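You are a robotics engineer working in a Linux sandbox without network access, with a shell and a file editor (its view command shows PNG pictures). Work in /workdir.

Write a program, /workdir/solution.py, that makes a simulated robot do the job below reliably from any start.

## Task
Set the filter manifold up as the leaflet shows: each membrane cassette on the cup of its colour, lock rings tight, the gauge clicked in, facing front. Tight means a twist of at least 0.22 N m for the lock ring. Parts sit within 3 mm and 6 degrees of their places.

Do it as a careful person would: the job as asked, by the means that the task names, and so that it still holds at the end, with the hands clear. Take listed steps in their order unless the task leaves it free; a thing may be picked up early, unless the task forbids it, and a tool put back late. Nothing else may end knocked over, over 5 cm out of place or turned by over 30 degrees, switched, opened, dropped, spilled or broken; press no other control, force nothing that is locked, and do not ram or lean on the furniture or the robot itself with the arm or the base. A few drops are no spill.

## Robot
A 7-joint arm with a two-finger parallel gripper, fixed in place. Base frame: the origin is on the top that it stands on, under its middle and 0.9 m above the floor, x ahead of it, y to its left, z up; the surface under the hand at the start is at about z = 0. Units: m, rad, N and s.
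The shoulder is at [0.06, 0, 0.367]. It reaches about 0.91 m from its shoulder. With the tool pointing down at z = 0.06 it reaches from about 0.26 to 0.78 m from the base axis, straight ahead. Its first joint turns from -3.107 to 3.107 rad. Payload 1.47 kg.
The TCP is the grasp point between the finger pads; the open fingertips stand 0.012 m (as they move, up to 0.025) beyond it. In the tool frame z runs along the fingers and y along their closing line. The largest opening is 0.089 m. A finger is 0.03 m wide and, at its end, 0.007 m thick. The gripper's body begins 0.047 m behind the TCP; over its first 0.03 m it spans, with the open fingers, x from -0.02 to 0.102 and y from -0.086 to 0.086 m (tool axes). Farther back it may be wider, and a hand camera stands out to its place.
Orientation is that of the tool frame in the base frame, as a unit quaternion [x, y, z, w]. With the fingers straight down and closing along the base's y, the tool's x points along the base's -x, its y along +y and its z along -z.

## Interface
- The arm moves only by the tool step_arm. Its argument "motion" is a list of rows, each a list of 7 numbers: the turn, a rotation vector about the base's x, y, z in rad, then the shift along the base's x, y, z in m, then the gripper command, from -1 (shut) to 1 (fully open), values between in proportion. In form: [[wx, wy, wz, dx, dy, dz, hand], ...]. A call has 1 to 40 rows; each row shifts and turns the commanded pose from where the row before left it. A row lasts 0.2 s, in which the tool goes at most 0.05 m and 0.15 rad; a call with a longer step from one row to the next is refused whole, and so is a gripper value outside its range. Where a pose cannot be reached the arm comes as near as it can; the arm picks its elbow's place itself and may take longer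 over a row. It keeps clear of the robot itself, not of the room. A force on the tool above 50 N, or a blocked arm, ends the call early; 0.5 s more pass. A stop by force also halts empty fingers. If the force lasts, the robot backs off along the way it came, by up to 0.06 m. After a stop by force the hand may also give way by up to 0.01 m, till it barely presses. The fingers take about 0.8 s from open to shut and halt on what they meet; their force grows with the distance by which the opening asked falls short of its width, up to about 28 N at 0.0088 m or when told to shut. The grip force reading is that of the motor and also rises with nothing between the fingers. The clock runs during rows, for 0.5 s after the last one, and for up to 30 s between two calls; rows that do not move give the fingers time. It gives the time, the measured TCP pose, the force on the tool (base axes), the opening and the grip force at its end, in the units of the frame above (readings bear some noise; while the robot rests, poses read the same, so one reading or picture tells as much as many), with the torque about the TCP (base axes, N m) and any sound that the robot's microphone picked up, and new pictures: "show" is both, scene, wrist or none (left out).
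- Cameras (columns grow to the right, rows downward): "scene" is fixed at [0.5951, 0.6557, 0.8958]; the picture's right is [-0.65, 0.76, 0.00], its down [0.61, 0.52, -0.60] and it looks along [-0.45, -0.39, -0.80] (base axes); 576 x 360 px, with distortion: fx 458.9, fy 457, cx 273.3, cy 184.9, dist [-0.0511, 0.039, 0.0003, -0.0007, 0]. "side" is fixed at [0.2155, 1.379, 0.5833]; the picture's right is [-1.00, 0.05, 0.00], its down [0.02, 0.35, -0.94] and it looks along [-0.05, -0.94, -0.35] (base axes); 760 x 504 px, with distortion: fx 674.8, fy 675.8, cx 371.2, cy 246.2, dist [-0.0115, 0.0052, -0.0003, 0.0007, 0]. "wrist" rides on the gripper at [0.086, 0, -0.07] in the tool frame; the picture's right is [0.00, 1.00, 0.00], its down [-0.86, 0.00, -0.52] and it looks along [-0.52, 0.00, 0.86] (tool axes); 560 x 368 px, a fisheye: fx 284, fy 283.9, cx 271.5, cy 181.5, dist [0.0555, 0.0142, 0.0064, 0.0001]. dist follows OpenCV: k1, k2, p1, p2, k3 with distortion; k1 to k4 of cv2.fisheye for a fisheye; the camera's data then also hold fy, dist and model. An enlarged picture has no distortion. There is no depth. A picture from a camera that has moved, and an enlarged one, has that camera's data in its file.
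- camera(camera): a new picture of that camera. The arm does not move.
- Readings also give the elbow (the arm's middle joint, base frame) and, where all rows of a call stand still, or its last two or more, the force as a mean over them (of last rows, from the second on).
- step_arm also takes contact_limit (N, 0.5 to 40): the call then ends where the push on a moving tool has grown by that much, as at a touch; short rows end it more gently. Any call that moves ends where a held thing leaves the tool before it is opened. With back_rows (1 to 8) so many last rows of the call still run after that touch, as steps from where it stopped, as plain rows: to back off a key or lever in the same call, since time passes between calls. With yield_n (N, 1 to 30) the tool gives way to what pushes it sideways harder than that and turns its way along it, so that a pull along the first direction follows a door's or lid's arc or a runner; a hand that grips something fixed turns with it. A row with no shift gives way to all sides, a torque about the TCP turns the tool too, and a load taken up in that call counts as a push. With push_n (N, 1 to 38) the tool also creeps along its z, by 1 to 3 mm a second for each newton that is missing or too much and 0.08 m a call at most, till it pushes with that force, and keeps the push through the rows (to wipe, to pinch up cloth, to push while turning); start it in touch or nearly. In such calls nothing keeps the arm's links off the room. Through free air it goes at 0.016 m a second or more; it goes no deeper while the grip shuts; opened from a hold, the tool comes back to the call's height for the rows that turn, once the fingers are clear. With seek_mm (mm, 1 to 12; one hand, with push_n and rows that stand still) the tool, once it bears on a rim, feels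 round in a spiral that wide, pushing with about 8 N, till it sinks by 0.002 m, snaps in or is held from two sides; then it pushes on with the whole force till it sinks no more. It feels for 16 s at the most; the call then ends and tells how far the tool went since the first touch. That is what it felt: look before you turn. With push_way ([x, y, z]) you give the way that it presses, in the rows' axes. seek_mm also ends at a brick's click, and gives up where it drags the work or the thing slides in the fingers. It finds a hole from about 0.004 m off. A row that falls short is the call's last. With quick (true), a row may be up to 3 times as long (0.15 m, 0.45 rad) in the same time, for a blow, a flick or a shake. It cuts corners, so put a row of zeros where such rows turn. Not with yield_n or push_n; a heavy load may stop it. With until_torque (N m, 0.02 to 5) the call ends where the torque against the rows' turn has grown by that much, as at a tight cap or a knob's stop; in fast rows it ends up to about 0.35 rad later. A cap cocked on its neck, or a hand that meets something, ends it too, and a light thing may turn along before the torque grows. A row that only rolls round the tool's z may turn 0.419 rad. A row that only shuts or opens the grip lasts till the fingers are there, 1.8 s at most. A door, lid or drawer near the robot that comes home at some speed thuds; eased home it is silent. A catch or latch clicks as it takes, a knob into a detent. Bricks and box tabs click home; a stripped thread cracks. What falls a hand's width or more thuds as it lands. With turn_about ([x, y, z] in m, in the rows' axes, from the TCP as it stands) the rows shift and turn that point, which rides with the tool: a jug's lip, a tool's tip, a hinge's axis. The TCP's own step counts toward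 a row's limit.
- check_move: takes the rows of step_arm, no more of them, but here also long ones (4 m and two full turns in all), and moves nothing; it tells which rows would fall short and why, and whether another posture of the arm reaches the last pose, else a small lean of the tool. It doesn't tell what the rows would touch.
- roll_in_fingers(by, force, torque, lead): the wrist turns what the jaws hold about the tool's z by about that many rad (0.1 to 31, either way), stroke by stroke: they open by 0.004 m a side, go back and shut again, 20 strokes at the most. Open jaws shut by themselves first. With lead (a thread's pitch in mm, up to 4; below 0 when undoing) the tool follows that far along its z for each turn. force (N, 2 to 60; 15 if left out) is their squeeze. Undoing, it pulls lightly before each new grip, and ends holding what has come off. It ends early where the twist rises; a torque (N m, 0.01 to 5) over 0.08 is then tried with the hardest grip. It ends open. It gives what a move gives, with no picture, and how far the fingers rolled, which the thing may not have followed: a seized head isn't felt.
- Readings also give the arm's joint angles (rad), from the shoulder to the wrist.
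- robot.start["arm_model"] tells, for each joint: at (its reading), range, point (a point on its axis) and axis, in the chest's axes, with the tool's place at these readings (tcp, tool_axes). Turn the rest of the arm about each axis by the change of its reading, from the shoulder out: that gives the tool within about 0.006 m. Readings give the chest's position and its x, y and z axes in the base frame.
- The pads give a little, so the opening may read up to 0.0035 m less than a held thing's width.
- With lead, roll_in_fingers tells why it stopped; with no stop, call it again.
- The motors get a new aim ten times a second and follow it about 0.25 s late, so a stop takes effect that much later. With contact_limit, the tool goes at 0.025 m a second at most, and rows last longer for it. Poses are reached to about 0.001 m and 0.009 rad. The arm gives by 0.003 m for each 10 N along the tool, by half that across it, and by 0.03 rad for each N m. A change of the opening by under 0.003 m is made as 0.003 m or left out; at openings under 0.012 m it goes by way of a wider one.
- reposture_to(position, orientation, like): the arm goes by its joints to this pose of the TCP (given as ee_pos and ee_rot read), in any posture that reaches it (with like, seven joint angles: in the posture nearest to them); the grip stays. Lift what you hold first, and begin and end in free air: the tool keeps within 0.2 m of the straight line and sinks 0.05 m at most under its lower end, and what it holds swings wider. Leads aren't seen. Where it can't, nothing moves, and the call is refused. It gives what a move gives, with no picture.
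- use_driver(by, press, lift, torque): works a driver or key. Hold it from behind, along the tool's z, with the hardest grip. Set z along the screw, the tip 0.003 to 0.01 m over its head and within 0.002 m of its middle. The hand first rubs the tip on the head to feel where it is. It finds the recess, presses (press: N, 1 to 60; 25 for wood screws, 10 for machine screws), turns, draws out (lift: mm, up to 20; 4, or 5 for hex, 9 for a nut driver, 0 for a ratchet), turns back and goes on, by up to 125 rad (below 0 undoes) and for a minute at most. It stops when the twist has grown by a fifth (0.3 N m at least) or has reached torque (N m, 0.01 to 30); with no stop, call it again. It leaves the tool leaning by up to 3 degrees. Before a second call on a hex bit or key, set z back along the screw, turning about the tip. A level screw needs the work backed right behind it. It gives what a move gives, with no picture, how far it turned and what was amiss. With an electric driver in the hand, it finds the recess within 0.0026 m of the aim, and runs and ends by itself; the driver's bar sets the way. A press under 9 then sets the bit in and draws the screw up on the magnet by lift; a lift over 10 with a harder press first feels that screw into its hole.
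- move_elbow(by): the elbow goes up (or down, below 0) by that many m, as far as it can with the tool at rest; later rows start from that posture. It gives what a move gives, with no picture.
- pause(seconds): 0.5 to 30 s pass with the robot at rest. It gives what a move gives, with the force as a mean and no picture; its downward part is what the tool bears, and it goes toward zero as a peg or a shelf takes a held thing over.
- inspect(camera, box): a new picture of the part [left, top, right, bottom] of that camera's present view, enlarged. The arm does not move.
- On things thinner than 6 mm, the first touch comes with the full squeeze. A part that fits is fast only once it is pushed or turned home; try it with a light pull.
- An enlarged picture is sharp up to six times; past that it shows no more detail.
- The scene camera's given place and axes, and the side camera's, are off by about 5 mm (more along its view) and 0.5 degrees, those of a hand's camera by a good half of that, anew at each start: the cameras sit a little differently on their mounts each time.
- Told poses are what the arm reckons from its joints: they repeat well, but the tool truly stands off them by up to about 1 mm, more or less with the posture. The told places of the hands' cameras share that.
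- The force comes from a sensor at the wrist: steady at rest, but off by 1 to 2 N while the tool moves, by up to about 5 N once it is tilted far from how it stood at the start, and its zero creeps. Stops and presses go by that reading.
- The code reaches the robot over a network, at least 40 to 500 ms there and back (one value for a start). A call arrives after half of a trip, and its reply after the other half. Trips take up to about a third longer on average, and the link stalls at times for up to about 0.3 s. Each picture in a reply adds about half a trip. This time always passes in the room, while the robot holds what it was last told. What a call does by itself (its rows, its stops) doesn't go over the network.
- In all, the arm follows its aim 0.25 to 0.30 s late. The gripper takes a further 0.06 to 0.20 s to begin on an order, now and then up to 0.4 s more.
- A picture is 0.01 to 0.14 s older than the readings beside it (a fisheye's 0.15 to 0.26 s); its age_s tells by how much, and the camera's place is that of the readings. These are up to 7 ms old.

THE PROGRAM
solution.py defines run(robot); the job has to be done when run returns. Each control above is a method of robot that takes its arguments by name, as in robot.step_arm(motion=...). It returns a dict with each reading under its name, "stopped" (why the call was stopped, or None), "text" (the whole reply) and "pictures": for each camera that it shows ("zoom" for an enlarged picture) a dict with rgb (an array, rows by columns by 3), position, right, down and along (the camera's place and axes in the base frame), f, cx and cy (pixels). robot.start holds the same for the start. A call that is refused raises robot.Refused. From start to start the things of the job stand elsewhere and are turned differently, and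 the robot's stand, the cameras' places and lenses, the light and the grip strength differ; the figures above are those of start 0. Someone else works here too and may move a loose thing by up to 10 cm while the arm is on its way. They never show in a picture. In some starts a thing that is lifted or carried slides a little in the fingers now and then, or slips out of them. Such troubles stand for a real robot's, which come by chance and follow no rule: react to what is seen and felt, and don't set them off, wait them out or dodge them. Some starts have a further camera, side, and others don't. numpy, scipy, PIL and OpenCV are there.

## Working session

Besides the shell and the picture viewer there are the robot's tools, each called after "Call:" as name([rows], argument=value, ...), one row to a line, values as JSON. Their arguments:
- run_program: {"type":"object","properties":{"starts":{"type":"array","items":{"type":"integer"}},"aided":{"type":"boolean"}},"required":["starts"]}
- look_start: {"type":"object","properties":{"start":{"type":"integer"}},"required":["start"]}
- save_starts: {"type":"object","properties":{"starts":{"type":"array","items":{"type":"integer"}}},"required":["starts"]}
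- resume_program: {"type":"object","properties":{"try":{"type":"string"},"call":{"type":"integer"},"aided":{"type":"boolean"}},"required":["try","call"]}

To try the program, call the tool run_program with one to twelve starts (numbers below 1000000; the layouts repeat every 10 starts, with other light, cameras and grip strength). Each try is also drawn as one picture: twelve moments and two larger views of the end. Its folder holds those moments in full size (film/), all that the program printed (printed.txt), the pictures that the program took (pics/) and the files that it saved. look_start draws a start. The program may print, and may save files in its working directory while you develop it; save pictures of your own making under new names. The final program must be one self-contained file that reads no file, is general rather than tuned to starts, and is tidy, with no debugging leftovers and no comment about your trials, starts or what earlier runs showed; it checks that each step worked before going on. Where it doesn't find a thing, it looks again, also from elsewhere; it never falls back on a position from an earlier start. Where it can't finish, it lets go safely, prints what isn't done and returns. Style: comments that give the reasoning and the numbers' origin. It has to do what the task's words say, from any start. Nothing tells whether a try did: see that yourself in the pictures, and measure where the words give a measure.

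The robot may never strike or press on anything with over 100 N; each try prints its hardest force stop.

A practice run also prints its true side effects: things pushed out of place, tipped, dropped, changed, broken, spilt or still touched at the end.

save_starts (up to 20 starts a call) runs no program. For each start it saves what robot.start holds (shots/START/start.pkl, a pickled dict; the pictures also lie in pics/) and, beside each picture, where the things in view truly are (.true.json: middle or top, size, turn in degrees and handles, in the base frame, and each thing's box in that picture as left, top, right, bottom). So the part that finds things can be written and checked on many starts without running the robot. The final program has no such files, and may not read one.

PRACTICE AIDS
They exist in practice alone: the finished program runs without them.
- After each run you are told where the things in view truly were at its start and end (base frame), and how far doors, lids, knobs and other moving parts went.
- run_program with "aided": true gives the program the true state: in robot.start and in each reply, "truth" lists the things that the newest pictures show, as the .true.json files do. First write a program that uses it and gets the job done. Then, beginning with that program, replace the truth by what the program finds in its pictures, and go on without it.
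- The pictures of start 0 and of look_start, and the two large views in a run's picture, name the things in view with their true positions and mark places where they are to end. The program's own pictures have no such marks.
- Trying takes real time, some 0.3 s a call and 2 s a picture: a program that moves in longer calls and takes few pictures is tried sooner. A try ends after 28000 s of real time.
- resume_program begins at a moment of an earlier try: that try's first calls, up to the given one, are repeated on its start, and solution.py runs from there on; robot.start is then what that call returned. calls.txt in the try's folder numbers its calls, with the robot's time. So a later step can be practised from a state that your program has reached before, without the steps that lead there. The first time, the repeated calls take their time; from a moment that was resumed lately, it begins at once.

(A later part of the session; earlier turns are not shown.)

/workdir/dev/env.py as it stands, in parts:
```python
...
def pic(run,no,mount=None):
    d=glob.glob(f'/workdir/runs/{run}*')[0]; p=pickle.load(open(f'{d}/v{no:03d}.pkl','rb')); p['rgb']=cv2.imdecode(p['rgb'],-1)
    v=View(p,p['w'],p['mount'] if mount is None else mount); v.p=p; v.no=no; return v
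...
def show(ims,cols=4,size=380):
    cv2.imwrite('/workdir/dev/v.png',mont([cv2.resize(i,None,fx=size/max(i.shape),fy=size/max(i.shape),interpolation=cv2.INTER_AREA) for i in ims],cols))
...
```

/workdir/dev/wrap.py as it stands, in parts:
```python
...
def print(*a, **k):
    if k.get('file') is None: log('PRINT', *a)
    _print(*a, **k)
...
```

```bash
cd /workdir; cat src/h_eye.py; sed -n 1,288p src/e_see.py
```

```text
# ---------------------------------------------------------------------------------------------
# The wrist camera.
# ---------------------------------------------------------------------------------------------
class Eye:
    """Takes pictures with the arm at rest and measures things in them."""

    def __init__(self, arm, bench):
        self.arm, self.bench = arm, bench
        self.mount = pose()
        self.drifts = []
        self.lens = arm.robot.camera(camera="wrist")["pictures"]["wrist"]

    def view_from(self, tool, opening):
        """The camera as it would stand with the tool there, for working out what it would see."""
        right, down, along, position = (tool @ CAMERA_ON_TOOL)[:3].T
        picture = dict(self.lens, right=right, down=down, along=along, position=position)
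        return View(picture, opening, self.mount, self.bench.screens)

    def developed(self, picture):
        """The camera's told place is steadily about 1 mm off the tool's, which is what the arm goes by."""
        self.drifts.append(picture["position"] - (self.arm.tool @ CAMERA_ON_TOOL)[:3, 3])
        picture = dict(picture, position=picture["position"] - np.mean(self.drifts[-20:], 0))
        return View(picture, self.arm.width, self.mount, self.bench.screens)

    def wide(self):
        self.arm.rest()
        return self.developed(self.arm.robot.camera(camera="wrist")["pictures"]["wrist"])

    def close(self, point, radius):
        """An enlarged picture of a ball of this radius round a point."""
        self.arm.rest()
        view = self.view_from(self.arm.tool, self.arm.width)
        half = np.clip(1.1 * radius / view.pixel_size(point), 31, 170)  # 31 px: the sixfold limit of detail
        middle = np.clip(view.project(point), half, view.size - half)
        reply = self.arm.robot.inspect(camera="wrist", box=np.r_[middle - half, middle + half].tolist())
        return self.developed(reply["pictures"]["zoom"])

    def calibrate(self, sightings, points):
        """Work out the camera's mount and some points of known height from (posture, point, view, where it appeared).

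        Postures and points are given by their numbers.  A sighting is good to 0.2 mm across the line of sight and
        0.7 mm along it.  The mount is told to 2.5 mm and 0.3 degrees, and each posture to 0.5 mm and 0.1 degrees.
        """
        postures, numbers, views, places = zip(*sightings)
        told = np.array([view.told for view in views])
        local = np.array([carry(np.linalg.inv(view.frame), [place])[0] for view, place in zip(views, places)])

        def unpack(x):
            mount, errors, moves = np.split(x, [6, len(x) - points.size])
            errors = errors.reshape(-1, 6)[list(postures)]
            return (pose(rotation(0.005 * mount[3:]), 2.5 * MM * mount[:3]),
                    pose(rotation(0.002 * errors[:, 3:]), 0.5 * MM * errors[:, :3]),
                    points + moves.reshape(-1, 3) * [10, 10, 0.5] * MM)

        def misses(x):
            mount, errors, moved = unpack(x)
            cameras = told @ mount
            miss = carry(pose(errors[:, :3, :3] @ cameras[:, :3, :3], (errors + cameras)[:, :3, 3]), local[:, None])
            miss = miss[:, 0] - moved[list(numbers)]
            sight = unit(moved[list(numbers)] - cameras[:, :3, 3])
            depth = np.sum(miss * sight, 1, keepdims=True) * sight
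            return np.r_[x, 2 * np.arcsinh(((miss - depth) / 0.2 + depth / 0.7) / MM / 2).ravel()]

        self.mount[:], _, moved = unpack(least_squares(misses, np.zeros(12 + 6 * max(postures) + points.size)).x)
        return moved


def foremost(tries, count):
    """The poses of the best few of some (score, pose)."""
    return [frame for _, frame in sorted(tries, key=lambda item: -item[0])[:count]]


def turned(kind, frame, axis, angle):
    """A part's pose after a turn about an axis through its middle."""
    middle = carry(frame, [kind.middle])[0]
    return pose(rotation(angle * axis), middle) @ shifted(frame, -middle)


def locate(views, kind, frame, reach, others, yaws=(0,)):
    """Measure a part that rests within `reach` mm of a pose, give or take a turn; returns (pose, quality)."""
    if angle_between(frame[:3, 2], UP) < 0.035:  # so small a lean is an error of the last measurement
        frame = turned(kind, frame, np.cross(frame[:3, 2], UP), 1)
    upright = kind is not GAUGE and abs(frame[2, 2]) > 0.99
    tries = [climb(views, kind.shape, turned(kind, frame, UP, yaw), [(reach, 1.5), (1.5, 0.5)], others=others)
             for yaw in ((0,) if upright else yaws)]
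    return refine(views, kind.shape, foremost(tries, 1)[0], freedom(2, 0.7, 0.015, 0 if upright else 0.08), others)


def likeliest(views, kind, fits, others):
    """Of some (pose, quality), the one that explains the most edges.  A cassette that is upside down
    shows all the outline that it has on an upright one too, so the share alone would not do."""
    return max(fits, key=lambda fit: (fit[1] - 0.4) * sum(
        len(view.outline(kind.shape, fit[0], 2 * MM, others)[0]) for view in views))


def locate_fallen(views, kind, middle, others):
    """Measure a part that rests on the bench in any way, near a point; returns (pose, quality)."""
    tries = [climb(views, kind.rough, shifted(rest, middle * [1, 1, 0]), [(14, 2)], others=others)
             for rest in kind.standing + kind.lying]
    fits = [locate(views, kind, start, 6, others, np.radians(range(-9, 10, 3))) for start in foremost(tries, 6)]
    return likeliest(views, kind, fits, others)


def locate_askew(views, kind, middle, others):
    """Measure a part that leans on something, in two or more pictures; returns (pose, quality).

    The ways that its axis may point are tried so closely that its ends are never more than 3 mm off.
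    """
    count = int(4 * np.pi * (kind.size / 0.005) ** 2)
    axes = turn(2, np.arange(count) * np.pi * (3 - np.sqrt(5))) @ turn(1, np.arccos(np.linspace(1, -1, count)))
    if kind is GAUGE:  # it stands in a hole or lies, but leans only a little
        axes = np.array([rest[:3, :3] for rest in kind.standing + kind.lying])
    starts = pose(axes, middle - axes @ kind.middle)
    fits = []
    for start in foremost([climb(views, kind.rough, start, [(15, 3)], np.eye(3), others) for start in starts], 8):
        tries = [climb(views, kind.shape, turned(kind, start, nudge, 1), [(3, 1)], np.eye(3), others)
                 for nudge in grid(0.002, 0.002, np.eye(3)) / kind.size]
        fits.append(refine(views, kind.shape, foremost(tries, 1)[0], freedom(2, 2, 0.08, 0.08), others))
    return likeliest(views, kind, fits, others)


def locate_held(view, kind, frame):
    """Measure a part in the fingers; returns (pose, quality).  Between flat pads it can only slide and pitch.

    One picture tells its pose to about 1 mm and 2 degrees, which is no better than the grasp was aimed.
    So a small difference is only half believed; a large one means that it has slid, and that is downward.
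    """
    x, y, z = view.tool[:3, :3].T
    side = unit(np.cross(y, UP))
    down, pads = np.cross(y, side), view.tool[:3, 3] + 0.015 * z

    def spread(sink, slide, pitch):
        pivot = np.cross(y, frame[:3, 3] - pads)
        return np.array([[*down * sink * MM, 0, 0, 0], [*side * slide * MM, 0, 0, 0], [*y * 0.5 * MM, 0, 0, 0],
                         [*pivot * pitch, *y * pitch], [0, 0, 0, *x * 0.008]]).T

    def unlikely(start, offsets):
        """What a pose gives up against others that look the same: 0.01 a mm sideways and 0.005 a degree."""
        moved = carry(start @ np.linalg.inv(frame), [pads])[0] + offsets - pads
        return 10 * np.abs(moved @ side) + 0.3 * angle_between(start[:3, 2], frame[:3, 2])

    def best(start, offsets, step):
        scores = match([view], kind.shape, start, offsets, step) - unlikely(start, offsets)
        return scores.max(), shifted(start, offsets[scores.argmax()])

    sinks, slides = np.meshgrid(np.arange(-0.008, 2 * kind.middle[2], 1.5 * MM), np.arange(-9, 10, 1.5) * MM)
    tries = []
    for pitch in np.radians(range(-32, 33, 4)):
        pitched = pose(rotation(pitch * y), pads) @ shifted(frame, -pads)
        _, start = best(pitched, np.outer(sinks, down) + np.outer(slides, side), 1.5 * MM)
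        tries.append(best(start, grid(1.5 * MM, 0.5 * MM, np.array([down, side, y])), 0.5 * MM))
    fits = [refine([view], kind.shape, start, spread(2, 0.7, 0.05)) for start in foremost(tries, 3)]
    slid = max(fits, key=lambda fit: fit[1] - 2 * unlikely(fit[0], 0))
    kept = refine([view], kind.shape, frame, spread(0.6, 0.6, 0.012))
    return slid if slid[1] > kept[1] + 0.08 else kept


def along_axis(views, shape, frame, heights, others):
    """The best match near an upright axis, at one of some heights (mm).

    In one picture a shift along the line of sight shows only as a slight change of size,
    so of two poses that look alike, the one nearer the axis wins, by 0.02 a mm.
    """
    offsets = (grid(4 * MM, MM)[:, None] + np.outer(heights, UP) * MM).reshape(-1, 3)
    scores = match(views, shape, frame, offsets, MM, others) - 20 * np.linalg.norm(offsets[:, :2], axis=1)
    return climb(views, shape, shifted(frame, offsets[scores.argmax()]), [(0.5, 0.5)], others=others)[1]


def locate_seat(view, seat, others):
    """Measure a seat; returns its pose, or None if it isn't seen.

    What counts is the topmost part on it, as the next one goes onto that.  But that may be hidden,
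    and a funnel's lines look all alike from above; then the cup itself has to do.
    """
    layers = seat.layers
    for shape, frame in (layers[-1], layers[0]):
        if shape is not FUNNEL_SHAPE:
            rest = others + [layer for layer in layers if layer[0] is not shape]
            start = along_axis([view], shape, frame, range(-6, 1) if shape is RING_SHAPE else [0], rest)
            found, quality = refine([view], shape, start, freedom(1.5, 0.4, 0), rest)
            if quality > 0.4:  # the held part and its shadow cover some of it
                return shifted(seat.frame, (found - frame)[:3, 3] * [1, 1, 0])
    return None


def locate_seated(views, kind, frame, others):
    """Measure a part that should sit in this pose, but may be higher or lower; returns (pose, quality)."""
    frame = along_axis(views, kind.shape, frame, range(-7 if kind is RING else -3, 9), others)
    return refine(views, kind.shape, frame, freedom(1, 2, 0.04, 0.08 * (kind is GAUGE)), others)


def dial_side_up(views, frame):
    """The gauge's pose with the white dial, not the black back, on its -y side."""
    front, back = (np.sum(paint(views, GAUGE_SHAPE, frame, [(12, z)], GAUGE_SHAPE[1].frame)[:, 2].clip(0, 0.7) - 0.35)
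                   for z in (20.1, -0.1))
    return frame if front >= back else frame @ pose(turn(2, np.pi))


def described(views, kind, frame):
    """A measured part, with what its colours tell."""
    frame = dial_side_up(views, frame) if kind is GAUGE else frame
    return Part(kind, frame, shade(views, kind.shape, frame, kind.skin))


# ---------------------------------------------------------------------------------------------
# Seeing.  Every part is made of turned shapes, so its outline in a picture is a few circles and
# wall lines.  Poses are found by how well the picture's edges run along that outline, which
# depends little on light or colour cast.
# ---------------------------------------------------------------------------------------------
class Lathe:
    """A turned shape, in mm: its section (r, z), the circles that show as edges, and its walls."""
    CELL = 0.25 * MM

    def __init__(self, section, rims, walls=(), frame=None):
        self.rims, self.walls = np.array(rims) * MM, np.array(walls).reshape(-1, 3) * MM
        self.frame = pose() if frame is None else frame
        self.opaque = np.zeros((400, 128), np.uint8)
        if section:
            cells = np.round(np.array(section) * MM / self.CELL).astype(np.int32) + [0, 8]
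            cv2.fillPoly(self.opaque, [cells], 1)
            self.opaque = cv2.erode(self.opaque, np.ones((3, 3), np.uint8))

    def outline(self, eye, spacing):
        """Points on the outline as seen from `eye`, and its direction at each, in the shape's frame."""
        points, along = [], []
        for radius, z in self.rims:
            a = np.linspace(0, 2 * np.pi, max(10, int(2 * np.pi * radius / spacing)), endpoint=False) + z / MM
            points.append(np.c_[radius * np.cos(a), radius * np.sin(a), np.full(len(a), z)])
            along.append(np.c_[-np.sin(a), np.cos(a), 0 * a])
        for radius, low, high in self.walls:
            if np.hypot(*eye[:2]) > radius:
                z = np.linspace(low, high, int((high - low) / spacing) + 3)[1:-1]
                for side in (-1, 1):
                    a = np.arctan2(eye[1], eye[0]) + side * np.arccos(radius / np.hypot(*eye[:2]))
                    points.append(np.c_[0 * z + radius * np.cos(a), 0 * z + radius * np.sin(a), z])
                    along.append(np.tile(UP, (len(z), 1)))
        return np.concatenate(points), np.concatenate(along)

    def hides(self, points, eye):
        """Whether the shape stands between points and the eye, both in the shape's frame."""
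        way = unit(eye - points)
        nearest = np.maximum(np.sum(([0, 0, 0.04] - points) * way, -1) - 0.05, 0)
        steps = points[:, None] + way[:, None] * (nearest[:, None] + np.arange(0.7, 100, 1.4) * MM)[..., None]
        column = np.minimum(np.hypot(steps[..., 0], steps[..., 1]) / self.CELL + 0.5, 127).astype(int)
        row = np.clip(steps[..., 2] / self.CELL + 8.5, 0, 399).astype(int)
        return self.opaque[row, column].any(1)


def blocks(solid, points, eye):
    """Whether a solid, taken as a box, stands between points and the eye."""
    half = np.array(solid.half if len(solid.half) == 3 else (solid.half[0], *solid.half))
    into = np.linalg.inv(solid.frame)
    start, end = carry(into, points), carry(into, np.atleast_2d(eye))
    way = end - start + 1e-12
    first, second = (-half - start) / way, (half - start) / way
    return np.maximum(np.minimum(first, second).max(1), 0) < np.minimum(np.maximum(first, second).min(1), 1)


def finger_boxes(tool, opening):
    """What the fingers hide from the wrist camera: pads, ribs and links, with 1 mm to spare."""
    y, z = opening / 2 / MM, fingertip(opening) / MM
    sizes = [((-16, y - 0.5, z - 40), (16, y + 8, z + 1)), ((-9, y + 5, z - 50), (9, y + 16, z - 7)),
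             ((-18, y - 4, z - 90), (18, y + 50, z - 38))]
    return [box(tool @ pose(turn(2, side)), np.array(low) * MM, np.array(high) * MM)
            for side in (0, np.pi) for low, high in sizes]


def sample(image, pixels, outside=0):
    flat = pixels.reshape(-1, pixels.shape[-2], 2).astype(np.float32)
    return cv2.remap(image, flat, None, cv2.INTER_LINEAR, borderValue=[outside] * 3).reshape(*pixels.shape[:-1], -1)


CAMERA_ON_TOOL = pose(turn(1, -0.5440) @ turn(2, np.pi / 2), [0.086, 0, -0.07])  # as the robot tells it


class View:
    """A picture of the wrist camera.  `mount` is how the camera truly sits, against its told place,
    and `screens` are the fixed things that block the view; both are kept up to date by their owners."""

    def __init__(self, picture, opening, mount, screens=()):
        self.rgb, self.mount, self.screens = picture["rgb"], mount, screens
        axes = np.column_stack([picture["right"], picture["down"], picture["along"]])
        self.told = pose(Rotation.from_matrix(axes).as_matrix(), picture["position"])
        self.tool = self.told @ np.linalg.inv(CAMERA_ON_TOOL)
        self.focal = np.array([picture["f"], picture.get("fy", picture["f"])])
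        self.centre = np.array([picture["cx"], picture["cy"]])
        self.fisheye = picture["dist"] if picture.get("model") == "fisheye" else None
        self.size = np.array(self.rgb.shape[1::-1])
        self.robot_parts = finger_boxes(self.tool, opening) + [STAND[0], STAND[3]]
        self.grains = {}

    @property
    def frame(self):
        return self.told @ self.mount

    @property
    def eye(self):
        return self.frame[:3, 3]

    @cached_property
    def light(self):
        """The colour of the light.  Most of any picture is the grey bench, so its lighter parts tell that."""
        return np.percentile(self.rgb[::4, ::4], 70, axis=(0, 1)).astype(np.float32) + 1

    def pixels(self, local):
        """Pixels of points that are given in the camera's axes."""
        x, y, z = local[..., 0], local[..., 1], local[..., 2]
        if self.fisheye is None:
            scale = 1 / np.maximum(z, 1e-4)
        else:
            aside = np.maximum(np.hypot(x, y), 1e-9)
            angle = np.minimum(np.arctan2(aside, z), 1.4)
            scale = angle * np.polyval([*self.fisheye[::-1], 1], angle ** 2) / aside
        return np.stack([x * scale, y * scale], -1) * self.focal + self.centre

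    def project(self, points):
        frame = self.frame
        return self.pixels((points - frame[:3, 3]) @ frame[:3, :3])

    def rays(self, pixels):
        """Directions, in the base frame, of pixels of a wide picture."""
        flat = (pixels - self.centre) / self.focal
        angle = bent = np.linalg.norm(flat, axis=-1, keepdims=True)
        for _ in range(12):
            angle = (angle + bent / np.polyval([*self.fisheye[::-1], 1], angle ** 2)) / 2
        return np.c_[unit(flat) * np.sin(angle), np.cos(angle)] @ self.frame[:3, :3].T

    def shows(self, points, border=3):
        pixels = self.project(points)
        seen = np.all((pixels > border) & (pixels < self.size - border), -1)
        for solid in [*self.robot_parts, *self.screens]:
            seen &= ~blocks(solid, points, self.eye)
        return seen

    def pixel_size(self, point):
        return np.linalg.norm(point - self.eye) / self.focal[0]

    @lru_cache(maxsize=4)
    def edges(self, blur):
        """The colour structure tensor as (strength, strength cos 2a, strength sin 2a) and its noise.

        Logarithms make the strength a contrast, the same in shade as in light.  Smoothing the
        tensor merges the two flanks of a thin line into one ridge along its middle.
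        """
        image = cv2.GaussianBlur(np.log(self.rgb.astype(np.float32) + 25), (0, 0), 0.7 * blur)
        gx, gy = (cv2.Sobel(image, cv2.CV_32F, *order, scale=blur / 8) for order in ((1, 0), (0, 1)))
        xx, yy, xy = (np.einsum("ijk,ijk->ij", a, b) for a, b in ((gx, gx), (gy, gy), (gx, gy)))
        tensor = cv2.GaussianBlur(np.dstack([xx + yy, xx - yy, 2 * xy]), (0, 0), 0.8 * blur)
        return tensor, max(6 * float(np.percentile(tensor[::2, ::2, 0], 30)), 0.012 ** 2)

    def grain(self, blur, pixels):
        """Edge directions alone at some pixels: each clear edge counts as 1, whatever its contrast."""
        if blur not in self.grains:
            tensor, noise = self.edges(blur)
            self.grains[blur] = np.uint8(127 * tensor[..., 1:] / (tensor[..., :1] + noise) + 128.5)  # to save memory
        return (sample(self.grains[blur], pixels, 128) - np.float32(128)) / 127

    def outline(self, shape, frame, spacing, others=()):
        """The visible outline of a shape: points, their pixels' normals, and the visible share."""
        eye, found = self.eye, []
        for lathe in shape:
            at = frame @ lathe.frame
            points, along = lathe.outline(carry(np.linalg.inv(at), [eye])[0], spacing)
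            found.append(np.c_[carry(at, points), along @ at[:3, :3].T])
        found = np.concatenate(found)
        counts = []
        for group in ([(shape, frame)], others):
            for lathes, at in group:
                for lathe in lathes:
                    into = np.linalg.inv(at @ lathe.frame)
                    found = found[~lathe.hides(carry(into, found[:, :3]), carry(into, [eye])[0])]
            counts.append(len(found))
        points, along = np.hsplit(found[self.shows(found[:, :3])], 2)
        run = unit(self.project(points + 0.1 * MM * along) - self.project(points))
        return points, run[:, ::-1] * [1, -1], len(points) / max(counts[0], 1)


def match(views, shape, frame, offsets, step, others=()):
    """How well edges run along the outline for each offset of the pose: about 0 by chance, 1 at best.

    `step` is the offsets' spacing; edges are blurred to it, so that none is stepped over.
    """
    total, weight = np.zeros(len(offsets)), 0.0
    for view in views:
        size = view.pixel_size(frame[:3, 3])
        if np.any(np.abs(view.project(frame[:3, 3]) - view.size / 2) > view.size / 2 + 0.1 / size):
            continue
        points, normals, share = view.outline(shape, frame, 3 * MM + step, others)
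        if share < 0.25:
            continue
        blur = float(2 ** (np.round(2 * np.log2(max(0.6 * step / size, 0.7))) / 2))
        seen = view.frame
        local = ((points - seen[:3, 3]) @ seen[:3, :3])[None] + (offsets @ seen[:3, :3])[:, None]
        wanted = np.c_[normals[:, 0] ** 2 - normals[:, 1] ** 2, 2 * normals[:, 0] * normals[:, 1]]
        grain = view.grain(blur, view.pixels(local.astype(np.float32)))
        total += share / size * np.einsum("opk,pk->o", grain, wanted) / len(points)
        weight += share / size
    return total / max(weight, 1e-9)


def grid(reach, step, axes=np.eye(3)[:2]):
    ticks = np.arange(-round(reach / step), round(reach / step) + 1) * step
    return np.stack(np.meshgrid(*[ticks] * len(axes), indexing="ij"), -1).reshape(-1, len(axes)) @ axes


def nudged(frame, change):
    """A pose shifted by change[:3] and turned about its own origin by the rotation vector change[3:]."""
    return pose(rotation(change[3:]) @ frame[:3, :3], frame[:3, 3] + change[:3])


def edge_marks(view, shape, frame, reach, others=()):
    """For each outline point the best edge within `reach` across it: (point in the shape's frame,
    normal, edge pixel, weight).  Nearer edges are preferred, as chamfers put rims side by side."""
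    points, normals, _ = view.outline(shape, frame, 1.2 * MM, others)
    if not len(points):
        return points, normals, normals, np.zeros(0)
    size = view.pixel_size(frame[:3, 3])
    tensor, noise = view.edges(1.4 if size < 0.5 * MM else 0.7)
    span = np.ceil(max(reach / size, 1.5))
    across = np.arange(-span - 0.5, span + 0.6, 0.5)
    pixels = view.project(points)
    t = sample(tensor, pixels[:, None] + normals[:, None] * across[:, None])
    nx, ny = normals.T[:, :, None]
    aligned = np.maximum(t[..., 1] * (nx ** 2 - ny ** 2) + t[..., 2] * 2 * nx * ny, 0)
    left, middle, right = np.sqrt(aligned[:, :-2]), np.sqrt(aligned[:, 1:-1]), np.sqrt(aligned[:, 2:])
    peak = (middle >= left) & (middle > right) & (aligned[:, 1:-1] > 0.6 * t[:, 1:-1, 0])
    rows, best = np.arange(len(points)), np.argmax(peak * middle * np.exp(-(across[1:-1] / span) ** 2 * 1.5), 1)
    left, middle, right, peak = (a[rows, best] for a in (left, middle, right, peak))
    found = across[1:-1][best] + peak * 0.25 * (right - left) / np.maximum(2 * middle - left - right, 1e-9)
    weight = peak * middle ** 2 / (middle ** 2 + noise)
    return carry(np.linalg.inv(frame), points), normals, pixels + normals * found[:, None], weight


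def edge_misses(view, frame, marks):
    """Weighted distances of marked edges from the outline at this pose, in mm on the part."""
    points, normals, pixels, weight = marks
    miss = np.sum((view.project(carry(frame, points)) - pixels) * normals, 1)
    return miss * weight * view.pixel_size(frame[:3, 3]) / MM


def refine(views, shape, frame, spread, others=()):
    """Fit a pose to the edges.  `spread` (6 x n) spans its freedom, each column as long as is likely.

    Returns the pose and the share of its visible outline that has an edge on it.  The edges' errors
    of about 0.1 mm go together, so however many there are, they count as three measurements a view.
    Several views may each be off by the arm's own error, 0.7 mm, across their line of sight.
    """
    def frames(x):
        asides = x[count:].reshape(len(views), -1) * 0.7 * MM
        fitted = nudged(frame, spread @ x[:count])
        return [shifted(fitted, view.told[:3, :len(aside)] @ aside) for view, aside in zip(views, asides)]

    def misses(x):
        return np.concatenate([edge_misses(*sighting) for sighting in zip(views, frames(x), marks)])

    count, several = spread.shape[1], len(views) > 1
    change = np.zeros(count + 2 * len(views) * several)
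    for reach in (2.0,) * several + (1.2, 0.7, 0.5):
        marks = [edge_marks(view, shape, at, reach * MM, others) for view, at in zip(views, frames(change))]
        weights, scale = np.concatenate([m[3] for m in marks]), reach / 3
        worth = np.sqrt(3 * len(views) / (weights @ weights + 1)) / 0.1
        change = least_squares(lambda x: np.r_[worth * scale * np.arctan(misses(x) / scale), x], change, max_nfev=12).x
    on_edge = weights * (np.abs(misses(change)) < 0.3 * weights)
    return nudged(frame, spread @ change[:count]), on_edge.sum() / max(len(weights), 30)


def freedom(aside, up, tilt, spin=0.0):
    """A spread for `refine`: mm along the bench and upward, rad about level axes and the upright one."""
    spread = np.diag([aside * MM, aside * MM, up * MM, tilt, tilt, spin])
    return spread[:, spread.any(0)]


def climb(views, shape, frame, steps, axes=np.eye(3)[:2], others=()):
    """The best match near a pose, from searches of (reach, step) in mm in turn; returns (score, pose)."""
    for reach, step in np.array(steps) * MM:
        offsets = grid(reach, step, axes)
        scores = match(views, shape, frame, offsets, step, others)
        frame = shifted(frame, offsets[np.argmax(scores - 0.1 * np.linalg.norm(offsets, axis=1))])
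    return scores.max(), frame


def paint(views, shape, frame, circles, at=None):
    """Hue, saturation and brightness (the picture's light parts count as 1) on circles of a shape."""
    found = [np.zeros((0, 3))]
    for view in views:
        points = view.outline([Lathe(None, circles, frame=at)], frame, 2 * MM, [(shape, frame)])[0]
        if len(points):
            rgb = sample(view.rgb, view.project(points)[None]).astype(np.float32)
            found.append(cv2.cvtColor(rgb / view.light, cv2.COLOR_RGB2HSV)[0])
    return np.concatenate(found)
```

```bash
cd /workdir; grep -v "fit g/\|TRUTH\|   fit " runs/037_start44/log.txt | cut -c1-230 | sed -n '/=== fit cassette/,$p' | head -120
```

```text
[250 395s] === fit cassette blue
[250 395s] transfer cassette lean 0 width 25 cost 0.1 seat (1s)
[252 399s] travel True dev 0.03 (0s)
[257 406s] go_in short 0.0 F [-0.7, 0.0, 0.4] miss [-0.3 -0.1] (0s)
[258 407s] squeeze w 0.025 F [-0.6, 0.6, 0.5] (0s)
[262 412s]    locate_held [60] q 0.92 moved [ 0.2 -0.1 -0.2] tilt 0.2 cassette err [ 0.8 -0.7 -0.3] truetilt 0 (0s)
[264 415s] travel True dev 0.09 (0s)
[266 416s]    locate_held [61] q 0.91 moved [ 0.  -0.1 -0.1] tilt 0.1 cassette err [ 0.2 -0.9 -0.2] truetilt 0 (0s)
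[270 421s] go_in short -0.1 F [-0.6, 0.3, 0.5] miss [-0.5  0.6] (0s)
[276 428s] look_on blue cassette sits True cassette blue mid [283.5 323.4  84.1] tilt 0.1 cassette err [ 0.5 -0.6 -0.9] truetilt 0 local [-0.7 -0.1 78.7] (0s)
[276 428s] === fit cassette yellow
[276 428s] transfer cassette lean 0 width 25 cost 0.1 seat (1s)
[278 432s] travel True dev 0.04 (0s)
[283 440s] go_in short -0.0 F [-0.3, 0.4, 0.3] miss [-0.1  0. ] (0s)
[284 441s] squeeze w 0.025 F [-0.3, 0.4, 0.4] (0s)
[288 446s]    locate_held [65] q 0.93 moved [0.3 0.  0. ] tilt 0.2 cassette err [ 1.5 -0.2 -0.8] truetilt 0 (1s)
[290 449s]    step_arm stop: stopped in row 7: the held thing left the tool; the commande heard thud F [-0.7, 0.5, 0.1] z 0.156
[290 449s] PRINT cassette (yellow): the part slipped out of the fingers
[291 450s] === regain [196.5 485.2 156. ]
[304 470s] circle [196.5 485.2 156. ] views [66, 67, 68, 69] (2s)
[304 470s] candidates cassette spots 60 [] (24s)
[304 470s] take_stock missing [0, 1, 0, 0, 0] leaflets 1 (24s)
[358 561s] sweep 14 (4s)
[358 561s] candidates cassette spots 104 [] (62s)
[358 561s] take_stock missing [0, 1, 0, 0, 0] leaflets 1 (62s)
[374 617s] circle [286.8 233.6  -0.2] views [84, 85, 86, 87] (2s)
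[374 617s] candidates cassette spots 119 [] (92s)
[374 617s] take_stock missing [0, 1, 0, 0, 0] leaflets 1 (92s)
[383 659s]    locate_askew [88, 89, 90] q 0.74 at [287.1 233.8  83.2] tilt 177.4 cassette err [  3.9 -90.2  -7.3] truetilt 0 (8s)
[383 659s] look_on yellow cassette sits False None local 0 (11s)
[392 680s]    locate_askew [91, 92, 93] q 0.68 at [289.8 144.7  83.1] tilt 177.2 cassette err [   6.7 -179.6   -7.4] truetilt 0 (11s)
[392 680s] look_on red cassette sits False None local 0 (13s)
[441 748s] sweep 14 (2s)
[441 748s] candidates cassette spots 306 [] (294s)
[441 748s] take_stock missing [0, 1, 0, 0, 0] leaflets 1 (294s)
[441 748s] === fit cassette yellow
[441 748s] PRINT cassette (yellow): the part has not been found
[441 748s] === regain [  -7.9 -353.1  309.7]
[454 794s] circle [  -7.9 -353.1  309.7] views [108, 109, 110, 111] (1s)
[454 794s] candidates cassette spots 54 [] (16s)
[454 794s] take_stock missing [0, 1, 0, 0, 0] leaflets 1 (16s)
[503 868s] sweep 14 (2s)
[503 868s] candidates cassette spots 91 [] (53s)
[503 868s] take_stock missing [0, 1, 0, 0, 0] leaflets 1 (53s)
[519 924s] circle [286.8 233.6  -0.2] views [126, 127, 128, 129] (2s)
[519 924s] candidates cassette spots 112 [] (75s)
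[519 924s] take_stock missing [0, 1, 0, 0, 0] leaflets 1 (75s)
[528 966s]    locate_askew [130, 131, 132] q 0.71 at [287.1 234.2  83. ] tilt 177.0 cassette err [  4.  -90.1  -7.4] truetilt 0 (8s)
[528 966s] look_on yellow cassette sits False None local 0 (10s)
[537 985s]    locate_askew [133, 134, 135] q 0.71 at [289.9 144.7  83.2] tilt 177.1 cassette err [   6.8 -179.6   -7.3] truetilt 0 (7s)
[537 985s] look_on red cassette sits False None local 0 (9s)
[586 1046s] sweep 14 (1s)
[586 1046s] candidates cassette spots 317 [] (228s)
[586 1046s] take_stock missing [0, 1, 0, 0, 0] leaflets 1 (228s)
[586 1046s] === fit cassette yellow
[586 1046s] PRINT cassette (yellow): the part has not been found
[586 1046s] === regain [  -7.7 -353.2  309.4]
[599 1092s] circle [  -7.7 -353.2  309.4] views [150, 151, 152, 153] (1s)
[599 1092s] candidates cassette spots 54 [] (12s)
[599 1092s] take_stock missing [0, 1, 0, 0, 0] leaflets 1 (12s)
[649 1163s] sweep 14 (2s)
[649 1163s] candidates cassette spots 90 [] (54s)
[649 1163s] take_stock missing [0, 1, 0, 0, 0] leaflets 1 (54s)
[665 1220s] circle [286.8 233.6  -0.2] views [168, 169, 170, 171] (3s)
[665 1220s] candidates cassette spots 112 [] (140s)
[665 1220s] take_stock missing [0, 1, 0, 0, 0] leaflets 1 (140s)
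[666 1220s] Traceback (most recent call last):
  File "solution.py", line 2345, in run
    try: (globals().get('experiment') or _run)(_Proxy(robot))
         ~~~~~~~~~~~~~~~~~~~~~~~~~~~~~~~~~~~~~^^^^^^^^^^^^^^^
  File "solution.py", line 2239, in run
    job.work()
    ~~~~~~~~^^
  File "solution.py", line 2207, in work
    self.regain(place, kind, seat)
    ~~~~~~~~~~~^^^^^^^^^^^^^^^^^^^
  File "solution.py", line 2369, in _regain2
    log('=== regain', place * 1000); pickle.dump(dict(_state(s), place=place), open(f"r{_G['n']:04d}.pkl", 'wb')); return _regain(s, place, kind, seat)
                                                                                                                          ~~~~~~~^^^^^^^^^^^^^^^^^^^^^^
  File "solution.py", line 2197, in regain
    self.scout.search(place)
    ~~~~~~~~~~~~~~~~~^^^^^^^
  File "solution.py", line 1788, in search
    self.look_on(seat, kind)
    ~~~~~~~~~~~~^^^^^^^^^^^^
  File "solution.py", line 2315, in g
    t = time.process_time(); r = f(s, *a, **k)
                                 ~^^^^^^^^^^^^
  File "solution.py", line 1863, in look_on
    if in_view and not views or self.face(kind.shape, wanted, middle, views):
                                ~~~~~~~~~^^^^^^^^^^^^^^^^^^^^^^^^^^^^^^^^^^^
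  File "solution.py", line 1678, in face
    return any(np.isfinite(costs[i]) and self.go_to(tools[i]) for i in np.argsort(costs)[:6])
  File "solution.py", line 1678, in <genexpr>
    return any(np.isfinite(costs[i]) and self.go_to(tools[i]) for i in np.argsort(costs)[:6])
                                         ~~~~~~~~~~^^^^^^^^^^
  File "solution.py", line 1650, in go_to
    return np.isfinite(cost) and self.arm.travel(joints[0], balls, solids, floor)
                                 ~~~~~~~~~~~~~~~^^^^^^^^^^^^^^^^^^^^^^^^^^^^^^^^^
  File "solution.py", line 487, in travel
    if waypoints and all(self.pass_through(waypoint) for waypoint in waypoints):
                     ~~~^^^^^^^^^^^^^^^^^^^^^^^^^^^^^^^^^^^^^^^^^^^^^^^^^^^^^^^
  File "solution.py", line 487, in <genexpr>
    if waypoints and all(self.pass_through(waypoint) for waypoint in waypoints):
                         ~~~~~~~~~~~~~~~~~^^^^^^^^^^
  File "solution.py", line 480, in pass_through
    return all(self.repose(joints) or self.glide(joints, 1.0)
               for joints in np.linspace(self.joints, waypoint, legs + 1)[1:])
  File "solution.py", line 480, in <genexpr>
    return all(self.repose(joints) or self.glide(joints, 1.0)
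               ~~~~~~~~~~~^^^^^^^^
  File "solution.py", line 450, in repose
    reply = self.robot.reposture_to(position=tool[:3, 3].tolist(), like=joints.tolist(),
                                    orientation=Rotation.from_matrix(tool[:3, :3]).as_quat().tolist())
  File "solution.py", line 2268, in call
    if time.process_time() > _G.get('cpu', 1200) or _G['n'] > _G.get('calls', 1800) or time.time() - _T0 > 6000: raise RuntimeError('practice limit')
                                                                                                                 ^^^^^^^^^^^^^^^^^^^^^^^^^^^^^^^^^^^^
RuntimeError: practice limit

[666 1220s] cpu 1332.730256124 real 3117.250665664673
```

```bash
cd /workdir; cat src/g_survey.py
```

```text
# ---------------------------------------------------------------------------------------------
# Finding things in wide pictures.
# ---------------------------------------------------------------------------------------------
def triangulate(views):
    """Points in space for the printed or patterned spots that two pictures share, and where they were seen from."""
    sift, spots, points = cv2.SIFT_create(contrastThreshold=0.012), [], [np.zeros((0, 6))]
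    for view in views:
        keys, marks = sift.detectAndCompute(cv2.cvtColor(view.rgb, cv2.COLOR_RGB2GRAY), None)
        rays = view.rays(np.array([key.pt for key in keys]).reshape(-1, 2))
        free = view.shows(view.eye + 0.2 * rays)
        if free.sum() > 2:
            spots.append((view.eye, rays[free], marks[free]))
    for (eye_a, rays_a, marks_a), (eye_b, rays_b, marks_b) in combinations(spots, 2):
        pairs = np.array([(m.queryIdx, m.trainIdx) for m, n in cv2.BFMatcher().knnMatch(marks_a, marks_b, k=2)
                          if m.distance < 0.85 * n.distance], int).reshape(-1, 2)
        a, b = rays_a[pairs[:, 0]], rays_b[pairs[:, 1]]
        normal, base = np.cross(a, b), eye_b - eye_a
        sine = np.linalg.norm(normal, axis=1) + 1e-9
        depth = np.sum(np.cross(base, b) * normal, 1) / sine ** 2
        meet = (sine > 0.2) & (np.abs(normal @ base) / sine < 5 * MM) & (depth > 0.08) & (depth < 0.8)
        points.append(np.c_[eye_a + depth[:, None] * a, eye_a + 0 * a][meet])
    return np.hsplit(np.concatenate(points), 2)


def sheet_through(points):
    """The plane through the most points that leans back by 28 degrees, as a leaflet does, with x along its foot.

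    Also returns, in its frame and by rising x, the largest patch of points on it with no gap wider than a panel.
    """
    lean, yaws, lines = np.radians(28), np.radians(np.arange(0, 360, 1.5)), np.arange(0.15, 1.0, 0.004)
    # For each way of facing, every point votes for the line on which its sheet would stand.
    feet = np.c_[-np.sin(yaws), np.cos(yaws), np.full(len(yaws), -np.tan(lean))] @ points.T
    votes = np.array([np.convolve(np.histogram(row, lines)[0], [1, 2, 3, 2, 1], "same") for row in feet])
    facing, line = np.unravel_index(votes.argmax(), votes.shape)
    frame = pose(turn(2, yaws[facing])) @ pose(turn(0, -lean), [0, lines[line] + 0.002, 0])
    local = carry(np.linalg.inv(frame), points)
    local = local[np.abs(local[:, 1]) < 0.012]
    local = local[np.argsort(local[:, 0])]
    return frame, max(np.split(local, np.flatnonzero(np.diff(local[:, 0]) > 0.09) + 1), key=len)


def find_leaflets(views):
    """Solids for the leaflets: sheets of 420 x 300 mm that stand on the bench."""
    def beside(low, high):
        x, y, _ = carry(np.linalg.inv(frame), points).T
        return (np.abs(y) < 0.05) & (x > low) & (x < high)

    solids, (points, eyes) = [], triangulate(views)
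    left = (points[:, 2] > 0.03) & (points[:, 2] < 0.28)
    while True:
        points, eyes = points[left], eyes[left]
        frame, patch = sheet_through(points)
        if len(patch) < 20:
            return solids
        frame, patch = sheet_through(points[beside(patch[0, 0] - 0.03, patch[-1, 0] + 0.03)])  # strays skew it
        ends = np.searchsorted(patch[:, 0], patch[:, 0] + 0.42)
        first = np.argmax(ends - np.arange(len(ends)))
        low, high = np.percentile(patch[first:ends[first], 0], [1, 99])
        unseen = np.clip(0.42 - (high - low), 0.015, 0.06)
        left = ~beside(low - 0.1, high + 0.1)
        if np.sum(patch[:, 2] > 0.11) >= max(8, 0.15 * len(patch)):  # only a leaflet is that tall
            solids.append(box(frame, (low - unseen, 0, 0), (high + unseen, 0.1, 0.3), 10 * MM))
            left &= ~blocks(solids[-1], eyes + unit(points - eyes), eyes)  # its look-alike panels give false points


# The bench is mapped in 5 mm cells and searched in squares of 10 x 10 cells, as far as the arm reaches.
MAP = np.stack(np.meshgrid(np.arange(-50, 200), np.arange(-190, 190), [2], indexing="ij"), -1)[:, :, 0] * 5 * MM


def squares(cells):
    rest = cells.shape[2:]
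    return cells.reshape(len(cells) // 10, 10, -1, 10, *rest).swapaxes(1, 2).reshape(-1, 100, *rest)


SPOTS = squares(MAP).mean(1) * [1, 1, 0]


def clutter(views):
    """How strong the edges are in each cell: under 0.2 on bare bench, over 0.5 on things, NaN if unseen."""
    total, weight = np.zeros(MAP.shape[:2]), np.zeros(MAP.shape[:2])
    for view in views:
        nearness = view.shows(MAP.reshape(-1, 3)).reshape(total.shape) / np.sum((MAP - view.eye) ** 2, -1)
        strength = sample(view.edges(1.4)[0], view.project(MAP))[..., 0]
        total += nearness * np.minimum(np.sqrt(strength) / 0.08, 1)
        weight += nearness
    return np.where(weight > 0, cv2.GaussianBlur(total / np.maximum(weight, 1e-9), (0, 0), 1.5), np.nan)


def busy_spots(cells):
    return SPOTS[(squares(cells) > 0.35).any(1) & (np.linalg.norm(SPOTS[:, :2] - SHOULDER[:2], axis=1) < 0.9)]


def bare_spots(cells, beside):
    """(x, y, 0, room) of spots with over 45 mm of bare bench all round.  The floor looks bare too,
    so they have to be on the same bare stretch as one of the places `beside`."""
    room = cv2.distanceTransform(np.uint8(cells < 0.3), cv2.DIST_L2, 5) * 5 * MM
    stretches = cv2.connectedComponents(np.uint8(room > 0.01))[1]
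    near = np.min([np.linalg.norm(MAP - place, axis=-1) for place in beside], 0) < 0.07
    bare = np.isin(stretches, stretches[near]) & (room > 0.045)
    return np.dstack([MAP * [1, 1, 0], room])[::4, ::4][bare[::4, ::4]]


def shade(views, shape, frame, skin, share=0.25):
    """'red', 'yellow' or 'blue' if more than a share of the skin is coloured; else 'dark' or 'grey'."""
    hue, saturation, brightness = paint(views, shape, frame, skin).T
    coloured = (saturation > 0.27) & (brightness > 0.2)
    if coloured.sum() > share * len(hue):
        return max(COLOURS, key=lambda name: np.cos(np.radians(hue[coloured] - COLOURS[name])).sum())
    return "dark" if len(hue) and np.median(brightness) < 0.3 else "grey"


def best_views(views, point, count):
    seeing = [view for view in views if view.shows(point + grid(0.015, 0.015), 6).mean() > 0.6]
    return sorted(seeing, key=lambda view: view.pixel_size(point))[:count]


def scan(views, shape, middle, rests, spots, suits, most):
    """The best poses of a shape that lies in one of the `rests` at one of the spots and that `suits`."""
    def strongest(found, count):
        kept = []
        for score, frame in sorted(found, key=lambda item: -item[0]):
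            apart = [np.linalg.norm(carry(frame - other, [middle, 2 * middle]), axis=1).max() for _, other in kept]
            if len(kept) < count and score > 0.15 and min(apart, default=1) > 0.015 and suits(frame):
                kept.append((score, frame))
        return kept

    found = []
    for spot in spots:
        near = best_views(views, spot + carry(rests[0], [middle])[0], 3)
        found += [climb(near, shape, shifted(rest, spot), [(28, 4)]) for rest in rests]
    return strongest([climb(views, shape, frame, [(6, 2)]) for _, frame in strongest(found, 2 * most)], most)


def find_manifold(views, spots):
    """The manifold's pose and its cups' colours from barb to port, or None: three coloured bands in a row."""
    def band(frame):  # from above it is a thin sickle, and the camera may still be a few mm off
        return shade(views, CUP_SHAPE, frame, [(21.4, 59), (21.4, 54), (21.4, 49), (25, 49)], share=0.025)

    cups = scan(views, CUP_SHAPE, 0.06 * UP, [pose()], spots, lambda frame: band(frame) in COLOURS, 10)
    rows = []
    for (_, first), (_, second) in permutations(cups, 2):
        span = (second - first)[:3, 3]
        for count in (1, 2):  # the two are neighbours or the two ends
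            if abs(np.linalg.norm(span) - count * CUP_SPACING) < 0.012:
                start = pose(turn(2, np.arctan2(span[1], span[0])), first[:3, 3])
                fits = [climb(views, CUP_SHAPE, shifted(start, i * span / count), [(6, 2)]) for i in range(3)]
                colours = [band(at) for _, at in fits]
                if set(colours) == set(COLOURS):
                    rows.append((sum(score for score, _ in fits), [at[:3, 3] for _, at in fits], colours))
    if not rows:
        return None
    _, places, colours = max(rows, key=lambda row: row[0])
    ways = []
    for step in (1, -1):
        frame = in_line(places[::step])
        port = climb(views, PORT_SHAPE, frame @ pose(place=[PORT_OFFSET, 0, 0]), [(4, 2)])
        brass = shade(views, PORT_SHAPE, port[1], [(7.5, 54.1)]) == "yellow"
        ways.append((port[0] + brass, frame, colours[::step]))
    return max(ways, key=lambda way: way[0])[1:]
```

```bash
cd /workdir; cat > dev/t.py <<'E'
exec(open('/workdir/dev/env.py').read())
V=[pic('037_start44',n) for n in (66,67,68,69)]
for v in V: print([ (t['name'],t['centre'],t.get('tilt')) for t in v.p['truth'] if 'cassette' in t['name']])
show([v.rgb[...,::-1] for v in V],2,700)
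E
python dev/t.py; grep TRUTH runs/037_start44/log.txt | cut -c1-150 | head
```

```text
[('blue membrane cassette', [0.283, 0.324, 0.085], 0), ('yellow membrane cassette', [0.184, 0.52, 0.006], 0), ('red membrane cassette', [0.119, 0.489, 0.006], 0)]
[('blue membrane cassette', [0.283, 0.324, 0.085], 0), ('yellow membrane cassette', [0.184, 0.52, 0.006], 0), ('red membrane cassette', [0.119, 0.489, 0.006], 0)]
[('blue membrane cassette', [0.283, 0.324, 0.085], 0), ('yellow membrane cassette', [0.184, 0.52, 0.006], 0), ('red membrane cassette', [0.119, 0.489, 0.006], 0)]
[('blue membrane cassette', [0.283, 0.324, 0.085], 0), ('yellow membrane cassette', [0.184, 0.52, 0.006], 0), ('red membrane cassette', [0.119, 0.489, 0.006], 0)]
[89 151s]    TRUTH ball pot [206. 832.  18.] tilt 0 yaw -82.0
[125 223s]    TRUTH lock nut [310. 880.  11.] tilt 0 yaw -90.0
[150 270s]    TRUTH filter support [304.  83. 278.] tilt 37 yaw -127.0
[151 272s]    TRUTH filter support [423. 192. 190.] tilt 22 yaw 171.0
[154 275s]    TRUTH filter support [375. 328. 165.] tilt 18 yaw 110.0
[155 277s]    TRUTH filter support [153. 358. 163.] tilt 10 yaw 46.0
[157 279s]    TRUTH filter support [284. 333. 132.] tilt 1 yaw 25.0
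[165 287s]    TRUTH filter support [283. 323.  66.] tilt 0 yaw 25.0
[173 304s]    TRUTH notebook [820. 300. 617.] tilt 0 yaw 175.0
[173 304s]    TRUTH box of nitrile gloves [840. -50. 643.] tilt 0 yaw 90.0
```

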